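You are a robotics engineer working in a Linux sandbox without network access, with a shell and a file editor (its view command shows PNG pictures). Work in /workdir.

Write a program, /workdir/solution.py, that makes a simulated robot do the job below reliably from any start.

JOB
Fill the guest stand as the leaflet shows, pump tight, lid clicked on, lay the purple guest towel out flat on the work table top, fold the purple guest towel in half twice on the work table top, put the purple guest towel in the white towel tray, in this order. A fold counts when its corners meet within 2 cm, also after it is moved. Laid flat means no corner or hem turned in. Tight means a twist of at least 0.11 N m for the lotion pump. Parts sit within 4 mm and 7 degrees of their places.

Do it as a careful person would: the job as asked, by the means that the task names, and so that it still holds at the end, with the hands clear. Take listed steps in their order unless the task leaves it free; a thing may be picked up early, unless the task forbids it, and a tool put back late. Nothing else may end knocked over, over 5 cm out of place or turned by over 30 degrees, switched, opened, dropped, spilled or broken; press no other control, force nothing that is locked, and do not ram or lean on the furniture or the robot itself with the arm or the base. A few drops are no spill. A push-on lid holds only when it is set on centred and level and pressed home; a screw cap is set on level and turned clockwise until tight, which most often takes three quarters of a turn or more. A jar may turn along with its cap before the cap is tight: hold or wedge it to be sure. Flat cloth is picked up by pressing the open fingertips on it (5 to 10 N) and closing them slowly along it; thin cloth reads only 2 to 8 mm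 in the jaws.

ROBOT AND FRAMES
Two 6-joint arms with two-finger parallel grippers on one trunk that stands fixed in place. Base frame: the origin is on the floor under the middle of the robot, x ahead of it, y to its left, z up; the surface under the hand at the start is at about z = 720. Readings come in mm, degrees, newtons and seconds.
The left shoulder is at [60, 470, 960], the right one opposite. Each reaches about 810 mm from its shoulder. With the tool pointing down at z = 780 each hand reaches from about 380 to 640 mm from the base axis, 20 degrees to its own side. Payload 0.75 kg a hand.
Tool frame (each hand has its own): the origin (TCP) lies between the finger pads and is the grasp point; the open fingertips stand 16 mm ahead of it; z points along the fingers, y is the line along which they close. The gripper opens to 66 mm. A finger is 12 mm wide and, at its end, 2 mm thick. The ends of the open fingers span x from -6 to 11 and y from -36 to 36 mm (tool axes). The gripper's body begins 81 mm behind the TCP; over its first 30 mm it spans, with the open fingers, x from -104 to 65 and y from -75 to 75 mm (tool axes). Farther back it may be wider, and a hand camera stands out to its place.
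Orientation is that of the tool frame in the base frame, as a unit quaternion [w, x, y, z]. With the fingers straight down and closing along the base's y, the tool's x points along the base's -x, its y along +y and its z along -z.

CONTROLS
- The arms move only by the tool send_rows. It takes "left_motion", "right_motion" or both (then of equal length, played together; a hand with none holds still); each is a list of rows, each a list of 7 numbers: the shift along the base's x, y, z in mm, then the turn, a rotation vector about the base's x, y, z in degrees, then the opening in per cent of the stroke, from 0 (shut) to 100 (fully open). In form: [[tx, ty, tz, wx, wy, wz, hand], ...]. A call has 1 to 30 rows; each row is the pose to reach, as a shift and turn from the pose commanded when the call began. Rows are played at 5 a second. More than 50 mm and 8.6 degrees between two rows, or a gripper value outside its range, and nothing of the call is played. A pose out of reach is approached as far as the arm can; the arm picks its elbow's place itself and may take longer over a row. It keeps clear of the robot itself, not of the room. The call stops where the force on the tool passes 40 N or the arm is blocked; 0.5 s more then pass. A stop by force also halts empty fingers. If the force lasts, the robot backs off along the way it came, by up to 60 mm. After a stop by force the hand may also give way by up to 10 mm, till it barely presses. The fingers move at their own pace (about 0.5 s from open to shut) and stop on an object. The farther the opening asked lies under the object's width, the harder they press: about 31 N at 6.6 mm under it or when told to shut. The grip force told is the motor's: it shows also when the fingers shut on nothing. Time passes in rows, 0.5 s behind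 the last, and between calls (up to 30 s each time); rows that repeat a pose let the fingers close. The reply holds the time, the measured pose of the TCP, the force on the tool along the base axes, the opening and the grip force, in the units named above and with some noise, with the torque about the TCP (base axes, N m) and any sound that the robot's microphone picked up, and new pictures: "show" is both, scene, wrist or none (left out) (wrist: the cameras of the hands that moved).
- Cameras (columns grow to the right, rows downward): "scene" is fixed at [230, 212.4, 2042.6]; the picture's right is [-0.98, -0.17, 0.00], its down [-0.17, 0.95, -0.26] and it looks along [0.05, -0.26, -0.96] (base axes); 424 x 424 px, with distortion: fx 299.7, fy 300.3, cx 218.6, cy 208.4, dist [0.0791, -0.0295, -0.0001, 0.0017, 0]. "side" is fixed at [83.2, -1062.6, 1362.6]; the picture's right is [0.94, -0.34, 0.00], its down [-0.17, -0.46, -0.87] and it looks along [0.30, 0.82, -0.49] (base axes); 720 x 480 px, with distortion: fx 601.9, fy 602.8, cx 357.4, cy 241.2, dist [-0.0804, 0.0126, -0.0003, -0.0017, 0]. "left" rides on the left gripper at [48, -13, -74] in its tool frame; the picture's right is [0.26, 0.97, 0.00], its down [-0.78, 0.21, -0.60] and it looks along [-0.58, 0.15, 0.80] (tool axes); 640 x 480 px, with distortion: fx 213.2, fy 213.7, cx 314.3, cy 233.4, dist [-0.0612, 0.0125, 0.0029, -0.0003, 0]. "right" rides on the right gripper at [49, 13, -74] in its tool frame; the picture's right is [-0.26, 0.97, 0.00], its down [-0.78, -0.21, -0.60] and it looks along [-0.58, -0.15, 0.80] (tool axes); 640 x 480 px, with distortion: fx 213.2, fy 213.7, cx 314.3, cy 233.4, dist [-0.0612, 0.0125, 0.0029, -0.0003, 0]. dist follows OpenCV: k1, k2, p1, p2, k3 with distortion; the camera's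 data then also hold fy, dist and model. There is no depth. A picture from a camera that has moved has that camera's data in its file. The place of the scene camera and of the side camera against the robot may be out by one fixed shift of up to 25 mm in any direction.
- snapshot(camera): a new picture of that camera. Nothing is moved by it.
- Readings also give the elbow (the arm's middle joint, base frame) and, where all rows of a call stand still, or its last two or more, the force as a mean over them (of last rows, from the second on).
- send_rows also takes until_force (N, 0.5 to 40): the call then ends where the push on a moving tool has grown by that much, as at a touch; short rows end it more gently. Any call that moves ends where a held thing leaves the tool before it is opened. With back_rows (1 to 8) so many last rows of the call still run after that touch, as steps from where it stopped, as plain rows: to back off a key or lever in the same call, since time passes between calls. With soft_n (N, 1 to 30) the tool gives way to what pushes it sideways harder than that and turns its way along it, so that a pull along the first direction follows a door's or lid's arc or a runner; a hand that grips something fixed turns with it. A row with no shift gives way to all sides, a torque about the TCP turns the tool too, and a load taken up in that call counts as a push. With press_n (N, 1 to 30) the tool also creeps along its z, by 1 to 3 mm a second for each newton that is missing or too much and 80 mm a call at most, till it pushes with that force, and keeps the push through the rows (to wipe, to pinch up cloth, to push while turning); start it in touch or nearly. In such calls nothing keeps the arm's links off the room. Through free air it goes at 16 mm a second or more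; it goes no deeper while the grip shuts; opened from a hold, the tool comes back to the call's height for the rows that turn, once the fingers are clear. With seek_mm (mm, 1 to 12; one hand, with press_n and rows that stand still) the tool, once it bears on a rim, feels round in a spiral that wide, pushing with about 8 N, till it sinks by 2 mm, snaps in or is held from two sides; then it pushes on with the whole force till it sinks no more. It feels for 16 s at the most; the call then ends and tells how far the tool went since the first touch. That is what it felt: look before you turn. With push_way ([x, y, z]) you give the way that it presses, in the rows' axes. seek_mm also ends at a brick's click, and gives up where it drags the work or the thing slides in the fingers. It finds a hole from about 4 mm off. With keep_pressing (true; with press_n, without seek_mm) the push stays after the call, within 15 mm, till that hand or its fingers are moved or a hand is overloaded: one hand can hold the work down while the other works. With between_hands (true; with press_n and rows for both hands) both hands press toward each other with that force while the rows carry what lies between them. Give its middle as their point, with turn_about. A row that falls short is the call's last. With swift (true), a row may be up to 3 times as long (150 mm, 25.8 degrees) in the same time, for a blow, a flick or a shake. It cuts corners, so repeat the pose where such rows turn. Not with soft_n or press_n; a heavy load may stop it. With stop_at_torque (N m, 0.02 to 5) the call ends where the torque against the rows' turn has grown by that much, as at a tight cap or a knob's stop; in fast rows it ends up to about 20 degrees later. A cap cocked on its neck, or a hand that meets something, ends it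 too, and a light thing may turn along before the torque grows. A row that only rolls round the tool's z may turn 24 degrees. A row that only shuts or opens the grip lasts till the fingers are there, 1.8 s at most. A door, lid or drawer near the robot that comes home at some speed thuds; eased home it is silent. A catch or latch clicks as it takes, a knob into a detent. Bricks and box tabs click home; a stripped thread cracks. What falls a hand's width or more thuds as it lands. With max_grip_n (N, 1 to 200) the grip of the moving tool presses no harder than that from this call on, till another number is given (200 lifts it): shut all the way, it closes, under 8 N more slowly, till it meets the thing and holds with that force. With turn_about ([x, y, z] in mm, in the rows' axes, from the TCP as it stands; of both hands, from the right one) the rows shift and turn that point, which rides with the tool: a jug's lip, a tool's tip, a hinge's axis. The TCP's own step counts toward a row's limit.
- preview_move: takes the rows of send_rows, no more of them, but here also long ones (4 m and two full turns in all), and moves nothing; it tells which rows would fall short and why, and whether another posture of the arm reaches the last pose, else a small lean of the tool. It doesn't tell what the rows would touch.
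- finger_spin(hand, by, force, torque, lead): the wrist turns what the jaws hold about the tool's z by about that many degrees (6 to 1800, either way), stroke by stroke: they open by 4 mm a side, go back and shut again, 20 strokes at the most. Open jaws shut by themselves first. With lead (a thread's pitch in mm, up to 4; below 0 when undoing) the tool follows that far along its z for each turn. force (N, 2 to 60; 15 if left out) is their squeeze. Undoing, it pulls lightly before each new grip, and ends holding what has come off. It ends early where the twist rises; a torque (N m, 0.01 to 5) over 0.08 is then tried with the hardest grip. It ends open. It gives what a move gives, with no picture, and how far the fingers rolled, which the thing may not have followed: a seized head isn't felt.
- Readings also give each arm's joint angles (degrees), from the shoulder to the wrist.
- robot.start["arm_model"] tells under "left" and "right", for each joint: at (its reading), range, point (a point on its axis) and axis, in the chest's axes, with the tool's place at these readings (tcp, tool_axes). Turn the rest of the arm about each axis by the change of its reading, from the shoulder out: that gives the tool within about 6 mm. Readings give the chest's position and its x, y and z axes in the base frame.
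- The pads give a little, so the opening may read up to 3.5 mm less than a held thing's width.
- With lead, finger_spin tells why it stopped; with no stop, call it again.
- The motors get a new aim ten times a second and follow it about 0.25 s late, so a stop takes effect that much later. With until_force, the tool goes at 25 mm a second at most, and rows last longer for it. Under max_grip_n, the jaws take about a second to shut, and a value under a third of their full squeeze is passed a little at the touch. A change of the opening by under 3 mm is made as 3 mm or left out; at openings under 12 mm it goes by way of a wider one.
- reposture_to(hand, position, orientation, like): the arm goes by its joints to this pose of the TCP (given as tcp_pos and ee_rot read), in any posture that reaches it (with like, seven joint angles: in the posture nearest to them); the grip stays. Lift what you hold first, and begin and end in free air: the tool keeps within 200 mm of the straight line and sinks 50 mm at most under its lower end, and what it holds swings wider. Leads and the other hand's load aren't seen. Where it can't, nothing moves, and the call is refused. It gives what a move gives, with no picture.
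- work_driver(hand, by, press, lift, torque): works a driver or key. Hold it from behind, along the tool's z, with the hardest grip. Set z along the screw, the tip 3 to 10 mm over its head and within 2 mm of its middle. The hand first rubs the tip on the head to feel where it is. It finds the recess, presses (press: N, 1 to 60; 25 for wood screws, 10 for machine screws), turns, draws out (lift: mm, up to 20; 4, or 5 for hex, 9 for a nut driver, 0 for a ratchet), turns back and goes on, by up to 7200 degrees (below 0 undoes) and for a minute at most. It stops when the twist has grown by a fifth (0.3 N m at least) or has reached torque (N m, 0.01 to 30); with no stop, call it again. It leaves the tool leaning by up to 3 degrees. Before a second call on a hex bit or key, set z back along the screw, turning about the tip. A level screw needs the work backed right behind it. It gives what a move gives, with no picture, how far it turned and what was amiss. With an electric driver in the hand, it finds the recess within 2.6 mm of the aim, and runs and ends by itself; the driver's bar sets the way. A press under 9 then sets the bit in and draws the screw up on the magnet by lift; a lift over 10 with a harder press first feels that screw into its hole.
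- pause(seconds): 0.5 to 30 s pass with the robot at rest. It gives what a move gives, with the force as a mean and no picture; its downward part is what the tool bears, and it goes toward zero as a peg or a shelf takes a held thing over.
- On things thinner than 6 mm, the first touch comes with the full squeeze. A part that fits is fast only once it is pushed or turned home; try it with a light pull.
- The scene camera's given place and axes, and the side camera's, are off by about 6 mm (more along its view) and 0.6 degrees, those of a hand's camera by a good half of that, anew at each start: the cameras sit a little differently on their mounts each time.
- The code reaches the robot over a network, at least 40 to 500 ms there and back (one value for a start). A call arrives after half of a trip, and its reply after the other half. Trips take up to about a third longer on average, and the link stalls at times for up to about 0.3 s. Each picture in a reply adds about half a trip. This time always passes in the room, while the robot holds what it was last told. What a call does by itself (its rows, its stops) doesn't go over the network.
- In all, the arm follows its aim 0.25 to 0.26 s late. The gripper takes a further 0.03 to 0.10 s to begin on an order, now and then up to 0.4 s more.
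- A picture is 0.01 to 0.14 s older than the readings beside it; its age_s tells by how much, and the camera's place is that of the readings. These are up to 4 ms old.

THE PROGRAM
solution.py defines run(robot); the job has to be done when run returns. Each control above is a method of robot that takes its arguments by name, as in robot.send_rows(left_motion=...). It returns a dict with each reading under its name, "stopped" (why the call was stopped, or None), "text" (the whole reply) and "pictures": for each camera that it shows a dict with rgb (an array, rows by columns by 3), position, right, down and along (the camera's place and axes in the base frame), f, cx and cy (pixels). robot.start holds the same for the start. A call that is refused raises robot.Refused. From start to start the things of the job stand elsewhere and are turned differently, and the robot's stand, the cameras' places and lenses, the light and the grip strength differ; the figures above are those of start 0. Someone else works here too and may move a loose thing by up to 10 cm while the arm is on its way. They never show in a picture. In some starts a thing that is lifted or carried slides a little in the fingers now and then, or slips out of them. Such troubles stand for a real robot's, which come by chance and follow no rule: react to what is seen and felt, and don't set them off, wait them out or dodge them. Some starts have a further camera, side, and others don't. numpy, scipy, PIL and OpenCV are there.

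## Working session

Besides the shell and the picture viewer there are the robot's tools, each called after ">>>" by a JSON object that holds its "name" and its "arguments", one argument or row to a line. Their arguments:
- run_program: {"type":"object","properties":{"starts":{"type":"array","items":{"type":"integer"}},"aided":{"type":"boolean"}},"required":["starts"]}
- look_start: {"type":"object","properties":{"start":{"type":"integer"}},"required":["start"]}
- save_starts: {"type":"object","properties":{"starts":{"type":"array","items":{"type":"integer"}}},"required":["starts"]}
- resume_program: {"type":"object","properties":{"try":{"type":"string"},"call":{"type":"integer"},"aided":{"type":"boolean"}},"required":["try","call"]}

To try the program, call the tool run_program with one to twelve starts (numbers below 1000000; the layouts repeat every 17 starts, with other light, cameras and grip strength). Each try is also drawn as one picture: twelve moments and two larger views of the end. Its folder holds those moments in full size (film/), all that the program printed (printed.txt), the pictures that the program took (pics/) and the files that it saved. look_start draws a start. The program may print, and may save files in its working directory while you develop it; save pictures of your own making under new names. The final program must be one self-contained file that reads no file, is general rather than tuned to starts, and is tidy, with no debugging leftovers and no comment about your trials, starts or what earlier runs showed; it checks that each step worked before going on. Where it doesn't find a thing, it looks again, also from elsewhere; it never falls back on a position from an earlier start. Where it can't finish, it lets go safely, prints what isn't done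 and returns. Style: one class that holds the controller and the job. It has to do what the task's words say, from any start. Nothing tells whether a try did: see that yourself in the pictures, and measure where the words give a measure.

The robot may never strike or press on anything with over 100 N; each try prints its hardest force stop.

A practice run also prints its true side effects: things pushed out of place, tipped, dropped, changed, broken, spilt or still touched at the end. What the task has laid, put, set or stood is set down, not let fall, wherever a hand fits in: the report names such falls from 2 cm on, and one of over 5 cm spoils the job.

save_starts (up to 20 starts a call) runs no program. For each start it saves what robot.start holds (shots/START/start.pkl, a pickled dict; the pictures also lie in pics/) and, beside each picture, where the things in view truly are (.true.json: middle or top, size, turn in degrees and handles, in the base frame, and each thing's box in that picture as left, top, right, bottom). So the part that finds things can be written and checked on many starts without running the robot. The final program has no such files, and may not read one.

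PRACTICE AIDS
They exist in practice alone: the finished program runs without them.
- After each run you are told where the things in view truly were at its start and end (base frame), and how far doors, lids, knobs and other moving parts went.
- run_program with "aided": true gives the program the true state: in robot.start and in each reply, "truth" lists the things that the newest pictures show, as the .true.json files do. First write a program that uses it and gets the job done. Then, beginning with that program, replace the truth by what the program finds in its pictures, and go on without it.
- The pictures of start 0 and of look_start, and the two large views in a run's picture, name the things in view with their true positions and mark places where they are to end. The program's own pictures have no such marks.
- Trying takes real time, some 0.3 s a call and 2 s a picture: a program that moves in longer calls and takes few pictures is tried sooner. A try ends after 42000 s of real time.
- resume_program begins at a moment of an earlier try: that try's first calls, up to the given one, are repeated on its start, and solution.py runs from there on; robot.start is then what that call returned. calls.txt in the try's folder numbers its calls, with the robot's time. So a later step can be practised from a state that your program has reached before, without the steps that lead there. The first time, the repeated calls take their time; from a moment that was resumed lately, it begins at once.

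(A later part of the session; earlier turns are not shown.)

>>> {"name": "run_program", "arguments": {
  "starts": [200,208,105,106,107,108,109,110,111,112,113,115],
  "aided": true
}}

```text
start 200: the program ran to its end; ended at 597 s after 259 calls; force stops 0; side effects: none; picture: runs/061_start200/film.png
truly, at the start (base frame, mm): guest stand middle [460.0, -490.0, 745.0], turned -90.0 degrees; round soap dish middle [325.0, -415.0, 739.0], turned -90.0 degrees; round rose soap middle [260.0, -415.0, 736.0], turned -90.0 degrees; tooth mug middle [326.0, -488.0, 763.0], turned -90.0 degrees; guest toothbrush middle [225.0, -506.0, 736.0], turned 0.0 degrees; lotion flask middle [261.0, -472.0, 763.0], turned -90.0 degrees; cotton wool pot middle [266.0, -533.0, 745.0], turned -90.0 degrees; lotion pump middle [318.0, -570.0, 759.0], turned -90.0 degrees; wooden pot lid middle [428.0, -542.0, 756.0], turned -90.0 degrees; purple guest towel middle [376.0, -170.0, 739.0], its own corners [[294.0, -81.0, 724.0], [369.0, -193.0, 723.0], [294.0, -280.0, 723.0], [506.0, -142.0, 723.0]], 30% lying open; work table top top [550.0, -138.0, 720.0], turned -90.0 degrees; guest towel tray top [363.0, 159.0, 725.0], turned -92.0 degrees; toiletries tray middle [278.0, -490.0, 745.0], turned -90.0 degrees; white towel tray middle [363.0, 159.0, 735.0], turned -92.0 degrees
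truly, at the end (base frame, mm): guest stand middle [461.0, -490.0, 745.0], turned -90.0 degrees; round soap dish middle [426.0, -447.0, 744.0], turned -86.0 degrees; round rose soap middle [430.0, -446.0, 760.0], turned 128.0 degrees; tooth mug middle [489.0, -492.0, 768.0], turned -90.0 degrees; guest toothbrush middle [495.0, -567.0, 807.0], turned -90.0 degrees; lotion flask middle [490.0, -420.0, 768.0], turned 88.0 degrees; cotton wool pot middle [429.0, -543.0, 750.0], turned 179.0 degrees; lotion pump middle [485.0, -420.0, 796.0], turned -90.0 degrees; wooden pot lid middle [429.0, -543.0, 774.0], turned 47.0 degrees; purple guest towel middle [376.0, -170.0, 739.0], its own corners [[294.0, -81.0, 724.0], [369.0, -193.0, 723.0], [294.0, -280.0, 723.0], [506.0, -142.0, 723.0]], 30% lying open; work table top top [550.0, -138.0, 720.0], turned -90.0 degrees; guest towel tray top [363.0, 159.0, 725.0], turned -92.0 degrees; toiletries tray middle [278.0, -490.0, 745.0], turned -90.0 degrees; guest stand leaflet middle [770.0, -351.0, 853.0], turned -99.0 degrees; white towel tray middle [363.0, 159.0, 735.0], turned -92.0 degrees
Done after 10 s: find the things.
Done after 43 s: stand the mug in its well.
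Done after 80 s: stand the flask in its well.
Done after 144 s: set the pump on the flask.
Done after 291 s: screw the pump tight.
Done after 315 s: turn the nozzle to the front.
Done after 342 s: take the lid off the stand.
Done after 422 s: stand the toothbrush in its socket.
Done after 453 s: turn the bristles.
Done after 484 s: stand the pot in its well.
Done after 515 s: stand the dish in its well.
Done after 550 s: click the lid on.
Done after 594 s: lay the soap in its dish.
STAND DONE

start 208: the program ran to its end; ended at 529 s after 234 calls; force stops 0; side effects: none; picture: runs/061_start208/film.png
truly, at the start (base frame, mm): guest stand middle [460.0, -390.0, 745.0], turned -90.0 degrees; round soap dish middle [309.0, -333.0, 739.0], turned -85.0 degrees; round rose soap middle [244.0, -338.0, 736.0], turned -85.0 degrees; tooth mug middle [316.0, -406.0, 763.0], turned -85.0 degrees; guest toothbrush middle [217.0, -432.0, 736.0], turned 5.0 degrees; lotion flask middle [250.0, -395.0, 763.0], turned -85.0 degrees; cotton wool pot middle [260.0, -455.0, 745.0], turned -85.0 degrees; lotion pump middle [314.0, -488.0, 759.0], turned -85.0 degrees; wooden pot lid middle [428.0, -442.0, 756.0], turned -90.0 degrees; purple guest towel middle [376.0, -70.0, 739.0], its own corners [[294.0, 19.0, 724.0], [369.0, -93.0, 723.0], [294.0, -180.0, 723.0], [506.0, -42.0, 723.0]], 30% lying open; work table top top [550.0, -38.0, 720.0], turned -90.0 degrees; guest towel tray top [352.0, 260.0, 725.0], turned -85.0 degrees; toiletries tray middle [268.0, -412.0, 745.0], turned -85.0 degrees; white towel tray middle [352.0, 260.0, 735.0], turned -85.0 degrees
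truly, at the end (base frame, mm): guest stand middle [460.0, -390.0, 745.0], turned -90.0 degrees; round soap dish middle [426.0, -349.0, 744.0], turned -84.0 degrees; round rose soap middle [426.0, -347.0, 760.0], turned -65.0 degrees; tooth mug middle [489.0, -393.0, 768.0], turned -85.0 degrees; guest toothbrush middle [496.0, -467.0, 807.0], turned -90.0 degrees; lotion flask middle [491.0, -319.0, 768.0], turned -95.0 degrees; cotton wool pot middle [428.0, -441.0, 750.0], turned 165.0 degrees; lotion pump middle [485.0, -319.0, 795.0], turned -92.0 degrees; wooden pot lid middle [428.0, -441.0, 774.0], turned 42.0 degrees; purple guest towel middle [376.0, -70.0, 739.0], its own corners [[294.0, 19.0, 724.0], [369.0, -93.0, 723.0], [294.0, -180.0, 723.0], [506.0, -42.0, 723.0]], 30% lying open; work table top top [550.0, -38.0, 720.0], turned -90.0 degrees; guest towel tray top [352.0, 260.0, 725.0], turned -85.0 degrees; white towel tray middle [352.0, 260.0, 735.0], turned -85.0 degrees; toiletries tray middle [267.0, -410.0, 745.0], turned -85.0 degrees; guest stand leaflet middle [780.0, -200.0, 853.0], turned -102.0 degrees
Done after 11 s: find the things.
Done after 40 s: stand the mug in its well.
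Done after 70 s: stand the flask in its well.
Done after 129 s: set the pump on the flask.
Done after 228 s: screw the pump tight.
Done after 251 s: turn the nozzle to the front.
Done after 274 s: take the lid off the stand.
Done after 355 s: stand the toothbrush in its socket.
Done after 388 s: turn the bristles.
Done after 424 s: stand the pot in its well.
Done after 452 s: stand the dish in its well.
Done after 500 s: click the lid on.
Done after 526 s: lay the soap in its dish.
STAND DONE

start 105: the program ran to its end; ended at 549 s after 224 calls; force stops 0; side effects: none; picture: runs/061_start105/film.png
truly, at the start (base frame, mm): guest stand middle [510.0, -340.0, 745.0], turned -90.0 degrees; round soap dish middle [367.0, -277.0, 739.0], turned -89.0 degrees; round rose soap middle [302.0, -278.0, 736.0], turned -89.0 degrees; tooth mug middle [369.0, -350.0, 763.0], turned -89.0 degrees; guest toothbrush middle [268.0, -369.0, 736.0], turned 1.0 degrees; lotion flask middle [304.0, -335.0, 763.0], turned -89.0 degrees; cotton wool pot middle [310.0, -396.0, 745.0], turned -89.0 degrees; lotion pump middle [362.0, -432.0, 759.0], turned -89.0 degrees; wooden pot lid middle [478.0, -392.0, 756.0], turned -90.0 degrees; purple guest towel middle [426.0, -20.0, 739.0], its own corners [[344.0, 69.0, 724.0], [419.0, -43.0, 723.0], [344.0, -130.0, 723.0], [556.0, 8.0, 723.0]], 30% lying open; work table top top [600.0, 12.0, 720.0], turned -90.0 degrees; guest towel tray top [449.0, 334.0, 725.0], turned -99.0 degrees; toiletries tray middle [321.0, -353.0, 745.0], turned -89.0 degrees
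truly, at the end (base frame, mm): guest stand middle [510.0, -340.0, 745.0], turned -90.0 degrees; round soap dish middle [476.0, -299.0, 744.0], turned -89.0 degrees; round rose soap middle [474.0, -299.0, 760.0], turned -89.0 degrees; tooth mug middle [539.0, -342.0, 768.0], turned -88.0 degrees; guest toothbrush middle [546.0, -417.0, 807.0], turned -90.0 degrees; lotion flask middle [540.0, -269.0, 768.0], turned -127.0 degrees; cotton wool pot middle [479.0, -392.0, 750.0], turned -38.0 degrees; lotion pump middle [535.0, -269.0, 795.0], turned -93.0 degrees; wooden pot lid middle [479.0, -392.0, 774.0], turned 40.0 degrees; purple guest towel middle [426.0, -20.0, 739.0], its own corners [[344.0, 69.0, 724.0], [419.0, -43.0, 723.0], [344.0, -130.0, 723.0], [556.0, 8.0, 723.0]], 30% lying open; work table top top [600.0, 12.0, 720.0], turned -90.0 degrees; guest towel tray top [449.0, 334.0, 725.0], turned -99.0 degrees; toiletries tray middle [321.0, -353.0, 745.0], turned -89.0 degrees; white towel tray middle [449.0, 334.0, 735.0], turned -99.0 degrees; guest stand leaflet middle [865.0, -203.0, 853.0], turned -96.0 degrees; damp guest towel middle [452.0, -772.0, 775.0], its own corners [[543.0, -741.0, 763.0], [444.0, -686.0, 763.0], [294.0, -864.0, 763.0], [549.0, -878.0, 764.0]], 49% lying open
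Done after 11 s: find the things.
Done after 44 s: stand the mug in its well.
Done after 76 s: stand the flask in its well.
Done after 138 s: set the pump on the flask.
Done after 226 s: screw the pump tight.
Done after 253 s: turn the nozzle to the front.
Done after 279 s: take the lid off the stand.
Done after 365 s: stand the toothbrush in its socket.
Done after 399 s: turn the bristles.
Done after 433 s: stand the pot in its well.
Done after 467 s: stand the dish in its well.
Done after 511 s: click the lid on.
Done after 545 s: lay the soap in its dish.
STAND DONE

start 106: the program ran to its end; ended at 660 s after 259 calls; force stops 0; side effects: none; picture: runs/061_start106/film.png
truly, at the start (base frame, mm): guest stand middle [460.0, -390.0, 745.0], turned -90.0 degrees; round soap dish middle [309.0, -333.0, 739.0], turned -85.0 degrees; round rose soap middle [244.0, -338.0, 736.0], turned -85.0 degrees; tooth mug middle [316.0, -406.0, 763.0], turned -85.0 degrees; guest toothbrush middle [217.0, -432.0, 736.0], turned 5.0 degrees; lotion flask middle [250.0, -395.0, 763.0], turned -85.0 degrees; cotton wool pot middle [260.0, -455.0, 745.0], turned -85.0 degrees; lotion pump middle [314.0, -488.0, 759.0], turned -85.0 degrees; wooden pot lid middle [428.0, -442.0, 756.0], turned -90.0 degrees; purple guest towel middle [376.0, -70.0, 739.0], its own corners [[294.0, 19.0, 724.0], [369.0, -93.0, 723.0], [294.0, -180.0, 723.0], [506.0, -42.0, 723.0]], 30% lying open; work table top top [550.0, -38.0, 720.0], turned -90.0 degrees; guest towel tray top [352.0, 260.0, 725.0], turned -85.0 degrees; toiletries tray middle [268.0, -412.0, 745.0], turned -85.0 degrees; white towel tray middle [352.0, 260.0, 735.0], turned -85.0 degrees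; damp guest towel middle [402.0, -822.0, 775.0], its own corners [[493.0, -791.0, 763.0], [394.0, -736.0, 763.0], [244.0, -914.0, 763.0], [499.0, -928.0, 764.0]], 49% lying open
truly, at the end (base frame, mm): guest stand middle [460.0, -390.0, 745.0], turned -90.0 degrees; round soap dish middle [426.0, -349.0, 744.0], turned -85.0 degrees; round rose soap middle [427.0, -347.0, 760.0], turned -75.0 degrees; tooth mug middle [489.0, -393.0, 768.0], turned -86.0 degrees; guest toothbrush middle [495.0, -467.0, 807.0], turned -90.0 degrees; lotion flask middle [491.0, -320.0, 768.0], turned -39.0 degrees; cotton wool pot middle [429.0, -441.0, 750.0], turned 63.0 degrees; lotion pump middle [486.0, -320.0, 795.0], turned -92.0 degrees; wooden pot lid middle [429.0, -441.0, 774.0], turned -2.0 degrees; purple guest towel middle [376.0, -70.0, 739.0], its own corners [[294.0, 19.0, 724.0], [369.0, -93.0, 723.0], [294.0, -180.0, 723.0], [506.0, -42.0, 723.0]], 30% lying open; work table top top [550.0, -38.0, 720.0], turned -90.0 degrees; guest towel tray top [352.0, 260.0, 725.0], turned -85.0 degrees; white towel tray middle [352.0, 260.0, 735.0], turned -85.0 degrees; toiletries tray middle [269.0, -412.0, 745.0], turned -85.0 degrees; guest stand leaflet middle [780.0, -200.0, 853.0], turned -102.0 degrees; wet flannel middle [697.0, -780.0, 775.0], its own corners [[823.0, -762.0, 763.0], [736.0, -758.0, 763.0], [550.0, -811.0, 763.0], [743.0, -874.0, 763.0]], 49% lying open
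Done after 11 s: find the things.
Done after 45 s: stand the mug in its well.
Done after 76 s: stand the flask in its well.
Done after 138 s: set the pump on the flask.
Done after 304 s: screw the pump tight.
Done after 329 s: turn the nozzle to the front.
Done after 354 s: take the lid off the stand.
Done after 432 s: stand the toothbrush in its socket.
Done after 492 s: turn the bristles.
Done after 534 s: stand the pot in its well.
Done after 571 s: stand the dish in its well.
Done after 628 s: click the lid on.
Done after 656 s: lay the soap in its dish.
STAND DONE

start 107: the program ran to its end; ended at 588 s after 272 calls; force stops 0; side effects: none; picture: runs/061_start107/film.png
truly, at the start (base frame, mm): guest stand middle [460.0, -390.0, 745.0], turned -90.0 degrees; round soap dish middle [325.0, -315.0, 739.0], turned -90.0 degrees; round rose soap middle [260.0, -315.0, 736.0], turned -90.0 degrees; tooth mug middle [326.0, -388.0, 763.0], turned -90.0 degrees; guest toothbrush middle [225.0, -406.0, 736.0], turned 0.0 degrees; lotion flask middle [261.0, -372.0, 763.0], turned -90.0 degrees; cotton wool pot middle [266.0, -433.0, 745.0], turned -90.0 degrees; lotion pump middle [318.0, -470.0, 759.0], turned -90.0 degrees; wooden pot lid middle [428.0, -442.0, 756.0], turned -90.0 degrees; purple guest towel middle [376.0, -70.0, 739.0], its own corners [[294.0, 19.0, 724.0], [369.0, -93.0, 723.0], [294.0, -180.0, 723.0], [506.0, -42.0, 723.0]], 30% lying open; work table top top [550.0, -38.0, 720.0], turned -90.0 degrees; guest towel tray top [403.0, 285.0, 725.0], turned -123.0 degrees; toiletries tray middle [278.0, -390.0, 745.0], turned -90.0 degrees; white towel tray middle [403.0, 285.0, 735.0], turned -123.0 degrees
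truly, at the end (base frame, mm): guest stand middle [460.0, -390.0, 745.0], turned -90.0 degrees; round soap dish middle [427.0, -348.0, 744.0], turned -93.0 degrees; round rose soap middle [425.0, -349.0, 760.0], turned -100.0 degrees; tooth mug middle [488.0, -393.0, 768.0], turned -90.0 degrees; guest toothbrush middle [495.0, -467.0, 807.0], turned -90.0 degrees; lotion flask middle [490.0, -319.0, 768.0], turned -167.0 degrees; cotton wool pot middle [428.0, -442.0, 750.0], turned 160.0 degrees; lotion pump middle [485.0, -319.0, 795.0], turned -90.0 degrees; wooden pot lid middle [428.0, -442.0, 774.0], turned -6.0 degrees; purple guest towel middle [376.0, -70.0, 739.0], its own corners [[294.0, 19.0, 724.0], [369.0, -93.0, 723.0], [294.0, -180.0, 723.0], [506.0, -42.0, 723.0]], 30% lying open; work table top top [550.0, -38.0, 720.0], turned -90.0 degrees; guest towel tray top [403.0, 285.0, 725.0], turned -123.0 degrees; white towel tray middle [403.0, 285.0, 735.0], turned -123.0 degrees; toiletries tray middle [278.0, -390.0, 745.0], turned -90.0 degrees; guest stand leaflet middle [822.0, -254.0, 853.0], turned -90.0 degrees; damp guest towel middle [402.0, -822.0, 775.0], its own corners [[493.0, -791.0, 763.0], [394.0, -736.0, 763.0], [244.0, -914.0, 763.0], [499.0, -928.0, 764.0]], 49% lying open
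Done after 10 s: find the things.
Done after 38 s: stand the mug in its well.
Done after 74 s: stand the flask in its well.
Done after 130 s: set the pump on the flask.
Done after 281 s: screw the pump tight.
Done after 322 s: turn the nozzle to the front.
Done after 346 s: take the lid off the stand.
Done after 423 s: stand the toothbrush in its socket.
Done after 455 s: turn the bristles.
Done after 487 s: stand the pot in its well.
Done after 517 s: stand the dish in its well.
Done after 556 s: click the lid on.
Done after 586 s: lay the soap in its dish.
STAND DONE

start 108: the program ran to its end; ended at 591 s after 238 calls; force stops 0; side effects: none; picture: runs/061_start108/film.png
truly, at the start (base frame, mm): guest stand middle [560.0, -390.0, 745.0], turned -90.0 degrees; round soap dish middle [416.0, -316.0, 739.0], turned -89.0 degrees; round rose soap middle [351.0, -317.0, 736.0], turned -89.0 degrees; tooth mug middle [419.0, -389.0, 763.0], turned -89.0 degrees; guest toothbrush middle [318.0, -409.0, 736.0], turned 1.0 degrees; lotion flask middle [354.0, -374.0, 763.0], turned -89.0 degrees; cotton wool pot middle [360.0, -435.0, 745.0], turned -89.0 degrees; lotion pump middle [412.0, -471.0, 759.0], turned -89.0 degrees; wooden pot lid middle [528.0, -442.0, 756.0], turned -90.0 degrees; purple guest towel middle [476.0, -70.0, 739.0], its own corners [[394.0, 19.0, 724.0], [469.0, -93.0, 723.0], [394.0, -180.0, 723.0], [606.0, -42.0, 723.0]], 30% lying open; work table top top [650.0, -38.0, 720.0], turned -90.0 degrees; guest towel tray top [455.0, 297.0, 725.0], turned -102.0 degrees; toiletries tray middle [371.0, -392.0, 745.0], turned -89.0 degrees; white towel tray middle [455.0, 297.0, 735.0], turned -102.0 degrees
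truly, at the end (base frame, mm): guest stand middle [560.0, -390.0, 745.0], turned -90.0 degrees; round soap dish middle [526.0, -349.0, 744.0], turned -89.0 degrees; round rose soap middle [526.0, -348.0, 760.0], turned -96.0 degrees; tooth mug middle [589.0, -393.0, 768.0], turned -88.0 degrees; guest toothbrush middle [595.0, -467.0, 807.0], turned -90.0 degrees; lotion flask middle [589.0, -321.0, 768.0], turned -98.0 degrees; cotton wool pot middle [528.0, -442.0, 750.0], turned -63.0 degrees; lotion pump middle [584.0, -320.0, 796.0], turned -95.0 degrees; wooden pot lid middle [528.0, -442.0, 774.0], turned 44.0 degrees; purple guest towel middle [476.0, -70.0, 739.0], its own corners [[394.0, 19.0, 724.0], [469.0, -93.0, 723.0], [394.0, -180.0, 723.0], [606.0, -42.0, 723.0]], 30% lying open; work table top top [650.0, -38.0, 720.0], turned -90.0 degrees; guest towel tray top [455.0, 297.0, 725.0], turned -102.0 degrees; toiletries tray middle [371.0, -392.0, 745.0], turned -89.0 degrees; white towel tray middle [455.0, 297.0, 735.0], turned -102.0 degrees; guest stand leaflet middle [928.0, -230.0, 853.0], turned -92.0 degrees
Done after 11 s: find the things.
Done after 44 s: stand the mug in its well.
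Done after 85 s: stand the flask in its well.
Done after 146 s: set the pump on the flask.
Done after 267 s: screw the pump tight.
Done after 267 s: turn the nozzle to the front.
Done after 296 s: take the lid off the stand.
Done after 389 s: stand the toothbrush in its socket.
Done after 452 s: turn the bristles.
Done after 484 s: stand the pot in its well.
Done after 517 s: stand the dish in its well.
Done after 559 s: click the lid on.
Done after 587 s: lay the soap in its dish.
STAND DONE

start 109: the program ran to its end; ended at 535 s after 248 calls; force stops 0; side effects: none; picture: runs/061_start109/film.png
truly, at the start (base frame, mm): guest stand middle [560.0, -390.0, 745.0], turned -90.0 degrees; round soap dish middle [412.0, -334.0, 739.0], turned -89.0 degrees; round rose soap middle [347.0, -336.0, 736.0], turned -89.0 degrees; tooth mug middle [415.0, -407.0, 763.0], turned -89.0 degrees; guest toothbrush middle [314.0, -427.0, 736.0], turned 1.0 degrees; lotion flask middle [349.0, -393.0, 763.0], turned -89.0 degrees; cotton wool pot middle [356.0, -454.0, 745.0], turned -89.0 degrees; lotion pump middle [408.0, -489.0, 759.0], turned -89.0 degrees; wooden pot lid middle [528.0, -442.0, 756.0], turned -90.0 degrees; purple guest towel middle [476.0, -70.0, 739.0], its own corners [[394.0, 19.0, 724.0], [469.0, -93.0, 723.0], [394.0, -180.0, 723.0], [606.0, -42.0, 723.0]], 30% lying open; work table top top [650.0, -38.0, 720.0], turned -90.0 degrees; guest towel tray top [488.0, 303.0, 725.0], turned -114.0 degrees; toiletries tray middle [367.0, -410.0, 745.0], turned -89.0 degrees; white towel tray middle [488.0, 303.0, 735.0], turned -114.0 degrees
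truly, at the end (base frame, mm): guest stand middle [560.0, -390.0, 745.0], turned -90.0 degrees; round soap dish middle [527.0, -348.0, 744.0], turned -89.0 degrees; round rose soap middle [528.0, -349.0, 760.0], turned -99.0 degrees; tooth mug middle [589.0, -392.0, 768.0], turned -88.0 degrees; guest toothbrush middle [596.0, -467.0, 807.0], turned -90.0 degrees; lotion flask middle [590.0, -321.0, 768.0], turned 146.0 degrees; cotton wool pot middle [529.0, -443.0, 750.0], turned 152.0 degrees; lotion pump middle [585.0, -321.0, 796.0], turned -92.0 degrees; wooden pot lid middle [529.0, -443.0, 774.0], turned 39.0 degrees; purple guest towel middle [476.0, -70.0, 739.0], its own corners [[394.0, 19.0, 724.0], [469.0, -93.0, 723.0], [394.0, -180.0, 723.0], [606.0, -42.0, 723.0]], 30% lying open; work table top top [650.0, -38.0, 720.0], turned -90.0 degrees; guest towel tray top [488.0, 303.0, 725.0], turned -114.0 degrees; toiletries tray middle [367.0, -410.0, 745.0], turned -89.0 degrees; white towel tray middle [488.0, 303.0, 735.0], turned -114.0 degrees; guest stand leaflet middle [870.0, -201.0, 853.0], turned -88.0 degrees; wet flannel middle [797.0, -780.0, 775.0], its own corners [[923.0, -762.0, 763.0], [836.0, -758.0, 763.0], [650.0, -811.0, 763.0], [843.0, -874.0, 763.0]], 49% lying open
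Done after 11 s: find the things.
Done after 36 s: stand the mug in its well.
Done after 76 s: stand the flask in its well.
Done after 132 s: set the pump on the flask.
Done after 234 s: screw the pump tight.
Done after 249 s: turn the nozzle to the front.
Done after 269 s: take the lid off the stand.
Done after 336 s: stand the toothbrush in its socket.
Done after 421 s: turn the bristles.
Done after 449 s: stand the pot in its well.
Done after 478 s: stand the dish in its well.
Done after 508 s: click the lid on.
Done after 532 s: lay the soap in its dish.
STAND DONE

start 110: the program ran to its end; ended at 508 s after 249 calls; force stops 0; side effects: none; picture: runs/061_start110/film.png
truly, at the start (base frame, mm): guest stand middle [510.0, -390.0, 745.0], turned -90.0 degrees; round soap dish middle [375.0, -315.0, 739.0], turned -90.0 degrees; round rose soap middle [310.0, -315.0, 736.0], turned -90.0 degrees; tooth mug middle [376.0, -388.0, 763.0], turned -90.0 degrees; guest toothbrush middle [275.0, -406.0, 736.0], turned 0.0 degrees; lotion flask middle [311.0, -372.0, 763.0], turned -90.0 degrees; cotton wool pot middle [316.0, -433.0, 745.0], turned -90.0 degrees; lotion pump middle [368.0, -470.0, 759.0], turned -90.0 degrees; wooden pot lid middle [478.0, -442.0, 756.0], turned -90.0 degrees; purple guest towel middle [426.0, -70.0, 739.0], its own corners [[344.0, 19.0, 724.0], [419.0, -93.0, 723.0], [344.0, -180.0, 723.0], [556.0, -42.0, 723.0]], 30% lying open; work table top top [600.0, -38.0, 720.0], turned -90.0 degrees; guest towel tray top [421.0, 283.0, 725.0], turned -73.0 degrees; toiletries tray middle [328.0, -390.0, 745.0], turned -90.0 degrees; white towel tray middle [421.0, 283.0, 735.0], turned -73.0 degrees
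truly, at the end (base frame, mm): guest stand middle [509.0, -390.0, 745.0], turned -90.0 degrees; round soap dish middle [475.0, -348.0, 744.0], turned -100.0 degrees; round rose soap middle [473.0, -348.0, 760.0], turned -100.0 degrees; tooth mug middle [539.0, -393.0, 768.0], turned -90.0 degrees; guest toothbrush middle [545.0, -467.0, 807.0], turned -90.0 degrees; lotion flask middle [540.0, -319.0, 768.0], turned 154.0 degrees; cotton wool pot middle [479.0, -441.0, 750.0], turned -44.0 degrees; lotion pump middle [535.0, -319.0, 795.0], turned -91.0 degrees; wooden pot lid middle [479.0, -441.0, 774.0], turned 42.0 degrees; purple guest towel middle [426.0, -70.0, 739.0], its own corners [[344.0, 19.0, 724.0], [419.0, -93.0, 723.0], [344.0, -180.0, 723.0], [556.0, -42.0, 723.0]], 30% lying open; work table top top [600.0, -38.0, 720.0], turned -90.0 degrees; guest towel tray top [421.0, 283.0, 725.0], turned -73.0 degrees; toiletries tray middle [329.0, -390.0, 745.0], turned -90.0 degrees; white towel tray middle [421.0, 283.0, 735.0], turned -73.0 degrees; guest stand leaflet middle [853.0, -234.0, 853.0], turned -83.0 degrees
Done after 10 s: find the things.
Done after 38 s: stand the mug in its well.
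Done after 68 s: stand the flask in its well.
Done after 122 s: set the pump on the flask.
Done after 219 s: screw the pump tight.
Done after 234 s: turn the nozzle to the front.
Done after 255 s: take the lid off the stand.
Done after 328 s: stand the toothbrush in its socket.
Done after 386 s: turn the bristles.
Done after 418 s: stand the pot in its well.
Done after 451 s: stand the dish in its well.
Done after 483 s: click the lid on.
Done after 506 s: lay the soap in its dish.
STAND DONE

start 111: the program ran to its end; ended at 639 s after 258 calls; force stops 0; side effects: none; picture: runs/061_start111/film.png
truly, at the start (base frame, mm): guest stand middle [510.0, -390.0, 745.0], turned -90.0 degrees; round soap dish middle [366.0, -333.0, 739.0], turned -91.0 degrees; round rose soap middle [301.0, -332.0, 736.0], turned -91.0 degrees; tooth mug middle [366.0, -406.0, 763.0], turned -91.0 degrees; guest toothbrush middle [265.0, -422.0, 736.0], turned -1.0 degrees; lotion flask middle [301.0, -389.0, 763.0], turned -91.0 degrees; cotton wool pot middle [305.0, -450.0, 745.0], turned -91.0 degrees; lotion pump middle [356.0, -488.0, 759.0], turned -91.0 degrees; wooden pot lid middle [478.0, -442.0, 756.0], turned -90.0 degrees; purple guest towel middle [426.0, -70.0, 739.0], its own corners [[344.0, 19.0, 724.0], [419.0, -93.0, 723.0], [344.0, -180.0, 723.0], [556.0, -42.0, 723.0]], 30% lying open; work table top top [600.0, -38.0, 720.0], turned -90.0 degrees; guest towel tray top [431.0, 292.0, 725.0], turned -78.0 degrees; toiletries tray middle [318.0, -407.0, 745.0], turned -91.0 degrees; white towel tray middle [431.0, 292.0, 735.0], turned -78.0 degrees
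truly, at the end (base frame, mm): guest stand middle [510.0, -390.0, 745.0], turned -90.0 degrees; round soap dish middle [366.0, -333.0, 739.0], turned -91.0 degrees; round rose soap middle [301.0, -332.0, 736.0], turned -91.0 degrees; tooth mug middle [539.0, -393.0, 768.0], turned -91.0 degrees; guest toothbrush middle [546.0, -467.0, 808.0], turned -90.0 degrees; lotion flask middle [540.0, -319.0, 768.0], turned 120.0 degrees; cotton wool pot middle [418.0, -412.0, 748.0], turned -48.0 degrees; lotion pump middle [535.0, -319.0, 796.0], turned -91.0 degrees; wooden pot lid middle [302.0, -423.0, 737.0], turned -49.0 degrees; purple guest towel middle [426.0, -70.0, 739.0], its own corners [[344.0, 19.0, 724.0], [419.0, -93.0, 723.0], [344.0, -180.0, 723.0], [556.0, -42.0, 723.0]], 30% lying open; work table top top [600.0, -38.0, 720.0], turned -90.0 degrees; guest towel tray top [431.0, 292.0, 725.0], turned -78.0 degrees; toiletries tray middle [318.0, -407.0, 745.0], turned -91.0 degrees; white towel tray middle [431.0, 292.0, 735.0], turned -78.0 degrees
Done after 12 s: find the things.
Done after 45 s: stand the mug in its well.
Done after 83 s: stand the flask in its well.
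Done after 145 s: set the pump on the flask.
Done after 231 s: screw the pump tight.
Done after 259 s: turn the nozzle to the front.
Done after 289 s: take the lid off the stand.
Done after 372 s: stand the toothbrush in its socket.
Done after 436 s: turn the bristles.
the right arm was stopped: stopped in row 9 (right hand): the held thing left the tool; the commanded pose is now the measured one
the pot could not be picked up
the pot could not be picked up
the pot could not be picked up
the pot could not be picked up
the pot could not be picked up
Given up: a step went wrong again and again. Not done: stand the pot in its well, stand the dish in its well, click the lid on, lay the soap in its dish, find the towel tray, lay the towel out, fold it twice and put it in its tray.

start 112: the program ran to its end; ended at 611 s after 259 calls; force stops 0; side effects: none; picture: runs/061_start112/film.png
truly, at the start (base frame, mm): guest stand middle [589.0, -392.0, 745.0], turned -87.0 degrees; round soap dish middle [425.0, -315.0, 739.0], turned -90.0 degrees; round rose soap middle [360.0, -315.0, 736.0], turned -90.0 degrees; tooth mug middle [426.0, -388.0, 763.0], turned -90.0 degrees; guest toothbrush middle [325.0, -406.0, 736.0], turned 0.0 degrees; lotion flask middle [361.0, -372.0, 763.0], turned -90.0 degrees; cotton wool pot middle [366.0, -433.0, 745.0], turned -90.0 degrees; lotion pump middle [418.0, -470.0, 759.0], turned -90.0 degrees; wooden pot lid middle [559.0, -445.0, 756.0], turned -87.0 degrees; purple guest towel middle [476.0, -70.0, 739.0], its own corners [[394.0, 19.0, 724.0], [469.0, -93.0, 723.0], [394.0, -180.0, 723.0], [606.0, -42.0, 723.0]], 30% lying open; work table top top [650.0, -38.0, 720.0], turned -90.0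 degrees; guest towel tray top [466.0, 252.0, 725.0], turned -73.0 degrees; toiletries tray middle [378.0, -390.0, 745.0], turned -90.0 degrees; white towel tray middle [466.0, 252.0, 735.0], turned -73.0 degrees
truly, at the end (base frame, mm): guest stand middle [589.0, -392.0, 745.0], turned -87.0 degrees; round soap dish middle [553.0, -352.0, 744.0], turned -90.0 degrees; round rose soap middle [553.0, -351.0, 760.0], turned -100.0 degrees; tooth mug middle [618.0, -393.0, 768.0], turned -110.0 degrees; guest toothbrush middle [629.0, -468.0, 807.0], turned -89.0 degrees; lotion flask middle [615.0, -320.0, 768.0], turned 108.0 degrees; cotton wool pot middle [560.0, -445.0, 750.0], turned 21.0 degrees; lotion pump middle [609.0, -320.0, 795.0], turned -91.0 degrees; wooden pot lid middle [560.0, -445.0, 774.0], turned 53.0 degrees; purple guest towel middle [476.0, -70.0, 739.0], its own corners [[394.0, 19.0, 724.0], [469.0, -93.0, 723.0], [394.0, -180.0, 723.0], [606.0, -42.0, 723.0]], 30% lying open; work table top top [650.0, -38.0, 720.0], turned -90.0 degrees; guest towel tray top [466.0, 252.0, 725.0], turned -73.0 degrees; toiletries tray middle [378.0, -390.0, 745.0], turned -90.0 degrees; white towel tray middle [466.0, 252.0, 735.0], turned -73.0 degrees; guest stand leaflet middle [929.0, -254.0, 853.0], turned -91.0 degrees; wet flannel middle [797.0, -780.0, 775.0], its own corners [[923.0, -762.0, 763.0], [836.0, -758.0, 763.0], [650.0, -811.0, 763.0], [843.0, -874.0, 763.0]], 49% lying open
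Done after 10 s: find the things.
Done after 36 s: stand the mug in its well.
Done after 69 s: stand the flask in its well.
Done after 132 s: set the pump on the flask.
Done after 219 s: screw the pump tight.
Done after 259 s: turn the nozzle to the front.
Done after 283 s: take the lid off the stand.
Done after 361 s: stand the toothbrush in its socket.
the toothbrush could not be turned
Done after 474 s: turn the bristles.
Done after 511 s: stand the pot in its well.
Done after 542 s: stand the dish in its well.
Done after 580 s: click the lid on.
Done after 609 s: lay the soap in its dish.
STAND DONE

start 113: the program ran to its end; ended at 536 s after 235 calls; force stops 0; side effects: none; picture: runs/061_start113/film.png
truly, at the start (base frame, mm): guest stand middle [460.0, -390.0, 745.0], turned -90.0 degrees; round soap dish middle [325.0, -315.0, 739.0], turned -90.0 degrees; round rose soap middle [260.0, -315.0, 736.0], turned -90.0 degrees; tooth mug middle [326.0, -388.0, 763.0], turned -90.0 degrees; guest toothbrush middle [225.0, -406.0, 736.0], turned 0.0 degrees; lotion flask middle [261.0, -372.0, 763.0], turned -90.0 degrees; cotton wool pot middle [266.0, -433.0, 745.0], turned -90.0 degrees; lotion pump middle [318.0, -470.0, 759.0], turned -90.0 degrees; wooden pot lid middle [428.0, -442.0, 756.0], turned -90.0 degrees; purple guest towel middle [376.0, -70.0, 739.0], its own corners [[294.0, 19.0, 724.0], [369.0, -93.0, 723.0], [294.0, -180.0, 723.0], [506.0, -42.0, 723.0]], 30% lying open; work table top top [550.0, -38.0, 720.0], turned -90.0 degrees; guest towel tray top [408.0, 295.0, 725.0], turned -93.0 degrees; toiletries tray middle [278.0, -390.0, 745.0], turned -90.0 degrees; white towel tray middle [408.0, 295.0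, 735.0], turned -93.0 degrees; damp guest towel middle [402.0, -822.0, 775.0], its own corners [[493.0, -791.0, 763.0], [394.0, -736.0, 763.0], [244.0, -914.0, 763.0], [499.0, -928.0, 764.0]], 49% lying open
truly, at the end (base frame, mm): guest stand middle [459.0, -390.0, 745.0], turned -90.0 degrees; round soap dish middle [426.0, -349.0, 744.0], turned -101.0 degrees; round rose soap middle [428.0, -348.0, 760.0], turned -89.0 degrees; tooth mug middle [488.0, -393.0, 768.0], turned -90.0 degrees; guest toothbrush middle [495.0, -467.0, 807.0], turned -90.0 degrees; lotion flask middle [490.0, -320.0, 768.0], turned 158.0 degrees; cotton wool pot middle [428.0, -441.0, 750.0], turned 37.0 degrees; lotion pump middle [485.0, -319.0, 795.0], turned -93.0 degrees; wooden pot lid middle [428.0, -441.0, 774.0], turned 41.0 degrees; purple guest towel middle [376.0, -70.0, 739.0], its own corners [[294.0, 19.0, 724.0], [369.0, -93.0, 723.0], [294.0, -180.0, 723.0], [506.0, -42.0, 723.0]], 30% lying open; work table top top [550.0, -38.0, 720.0], turned -90.0 degrees; guest towel tray top [408.0, 295.0, 725.0], turned -93.0 degrees; white towel tray middle [408.0, 295.0, 735.0], turned -93.0 degrees; toiletries tray middle [278.0, -390.0, 745.0], turned -90.0 degrees; guest stand leaflet middle [776.0, -205.0, 853.0], turned -83.0 degrees; wet flannel middle [697.0, -780.0, 775.0], its own corners [[823.0, -762.0, 763.0], [736.0, -758.0, 763.0], [550.0, -811.0, 763.0], [743.0, -874.0, 763.0]], 49% lying open
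Done after 12 s: find the things.
Done after 38 s: stand the mug in its well.
Done after 72 s: stand the flask in its well.
Done after 125 s: set the pump on the flask.
Done after 204 s: screw the pump tight.
Done after 227 s: turn the nozzle to the front.
Done after 249 s: take the lid off the stand.
Done after 323 s: stand the toothbrush in its socket.
Done after 386 s: turn the bristles.
the right arm was stopped: stopped in row 6 (right hand): the held thing left the tool; the commanded pose is now the measured one
Done after 443 s: stand the pot in its well.
Done after 470 s: stand the dish in its well.
Done after 503 s: click the lid on.
Done after 533 s: lay the soap in its dish.
STAND DONE

start 115: the program ran to its end; ended at 595 s after 264 calls; force stops 0; side effects: none; picture: runs/061_start115/film.png
truly, at the start (base frame, mm): guest stand middle [460.0, -490.0, 745.0], turned -90.0 degrees; round soap dish middle [325.0, -415.0, 739.0], turned -90.0 degrees; round rose soap middle [260.0, -415.0, 736.0], turned -90.0 degrees; tooth mug middle [326.0, -488.0, 763.0], turned -90.0 degrees; guest toothbrush middle [225.0, -506.0, 736.0], turned 0.0 degrees; lotion flask middle [261.0, -472.0, 763.0], turned -90.0 degrees; cotton wool pot middle [266.0, -533.0, 745.0], turned -90.0 degrees; lotion pump middle [318.0, -570.0, 759.0], turned -90.0 degrees; wooden pot lid middle [428.0, -542.0, 756.0], turned -90.0 degrees; purple guest towel middle [376.0, -170.0, 739.0], its own corners [[294.0, -81.0, 724.0], [369.0, -193.0, 723.0], [294.0, -280.0, 723.0], [506.0, -142.0, 723.0]], 30% lying open; work table top top [550.0, -138.0, 720.0], turned -90.0 degrees; guest towel tray top [363.0, 159.0, 725.0], turned -92.0 degrees; white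 towel tray middle [363.0, 159.0, 735.0], turned -92.0 degrees; toiletries tray middle [278.0, -490.0, 745.0], turned -90.0 degrees
truly, at the end (base frame, mm): guest stand middle [458.0, -490.0, 745.0], turned -89.0 degrees; round soap dish middle [423.0, -447.0, 744.0], turned -94.0 degrees; round rose soap middle [426.0, -446.0, 760.0], turned 118.0 degrees; tooth mug middle [487.0, -493.0, 768.0], turned -89.0 degrees; guest toothbrush middle [495.0, -566.0, 807.0], turned -89.0 degrees; lotion flask middle [488.0, -419.0, 768.0], turned 158.0 degrees; cotton wool pot middle [428.0, -543.0, 750.0], turned -49.0 degrees; lotion pump middle [483.0, -419.0, 796.0], turned -91.0 degrees; wooden pot lid middle [428.0, -543.0, 774.0], turned 50.0 degrees; purple guest towel middle [376.0, -170.0, 739.0], its own corners [[294.0, -81.0, 724.0], [369.0, -193.0, 723.0], [294.0, -280.0, 723.0], [506.0, -142.0, 723.0]], 30% lying open; work table top top [550.0, -138.0, 720.0], turned -90.0 degrees; guest towel tray top [363.0, 159.0, 725.0], turned -92.0 degrees; toiletries tray middle [279.0, -491.0, 745.0], turned -90.0 degrees; guest stand leaflet middle [770.0, -351.0, 853.0], turned -99.0 degrees; white towel tray middle [363.0, 159.0, 735.0], turned -92.0 degrees; wet flannel middle [697.0, -880.0, 775.0], its own corners [[823.0, -862.0, 763.0], [736.0, -858.0, 763.0], [550.0, -911.0, 763.0], [743.0, -974.0, 763.0]], 49% lying open
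Done after 11 s: find the things.
Done after 39 s: stand the mug in its well.
Done after 74 s: stand the flask in its well.
Done after 133 s: set the pump on the flask.
Done after 254 s: screw the pump tight.
Done after 305 s: turn the nozzle to the front.
Done after 333 s: take the lid off the stand.
Done after 411 s: stand the toothbrush in its socket.
Done after 441 s: turn the bristles.
Done after 476 s: stand the pot in its well.
Done after 508 s: stand the dish in its well.
Done after 554 s: click the lid on.
Done after 593 s: lay the soap in its dish.
STAND DONE
```

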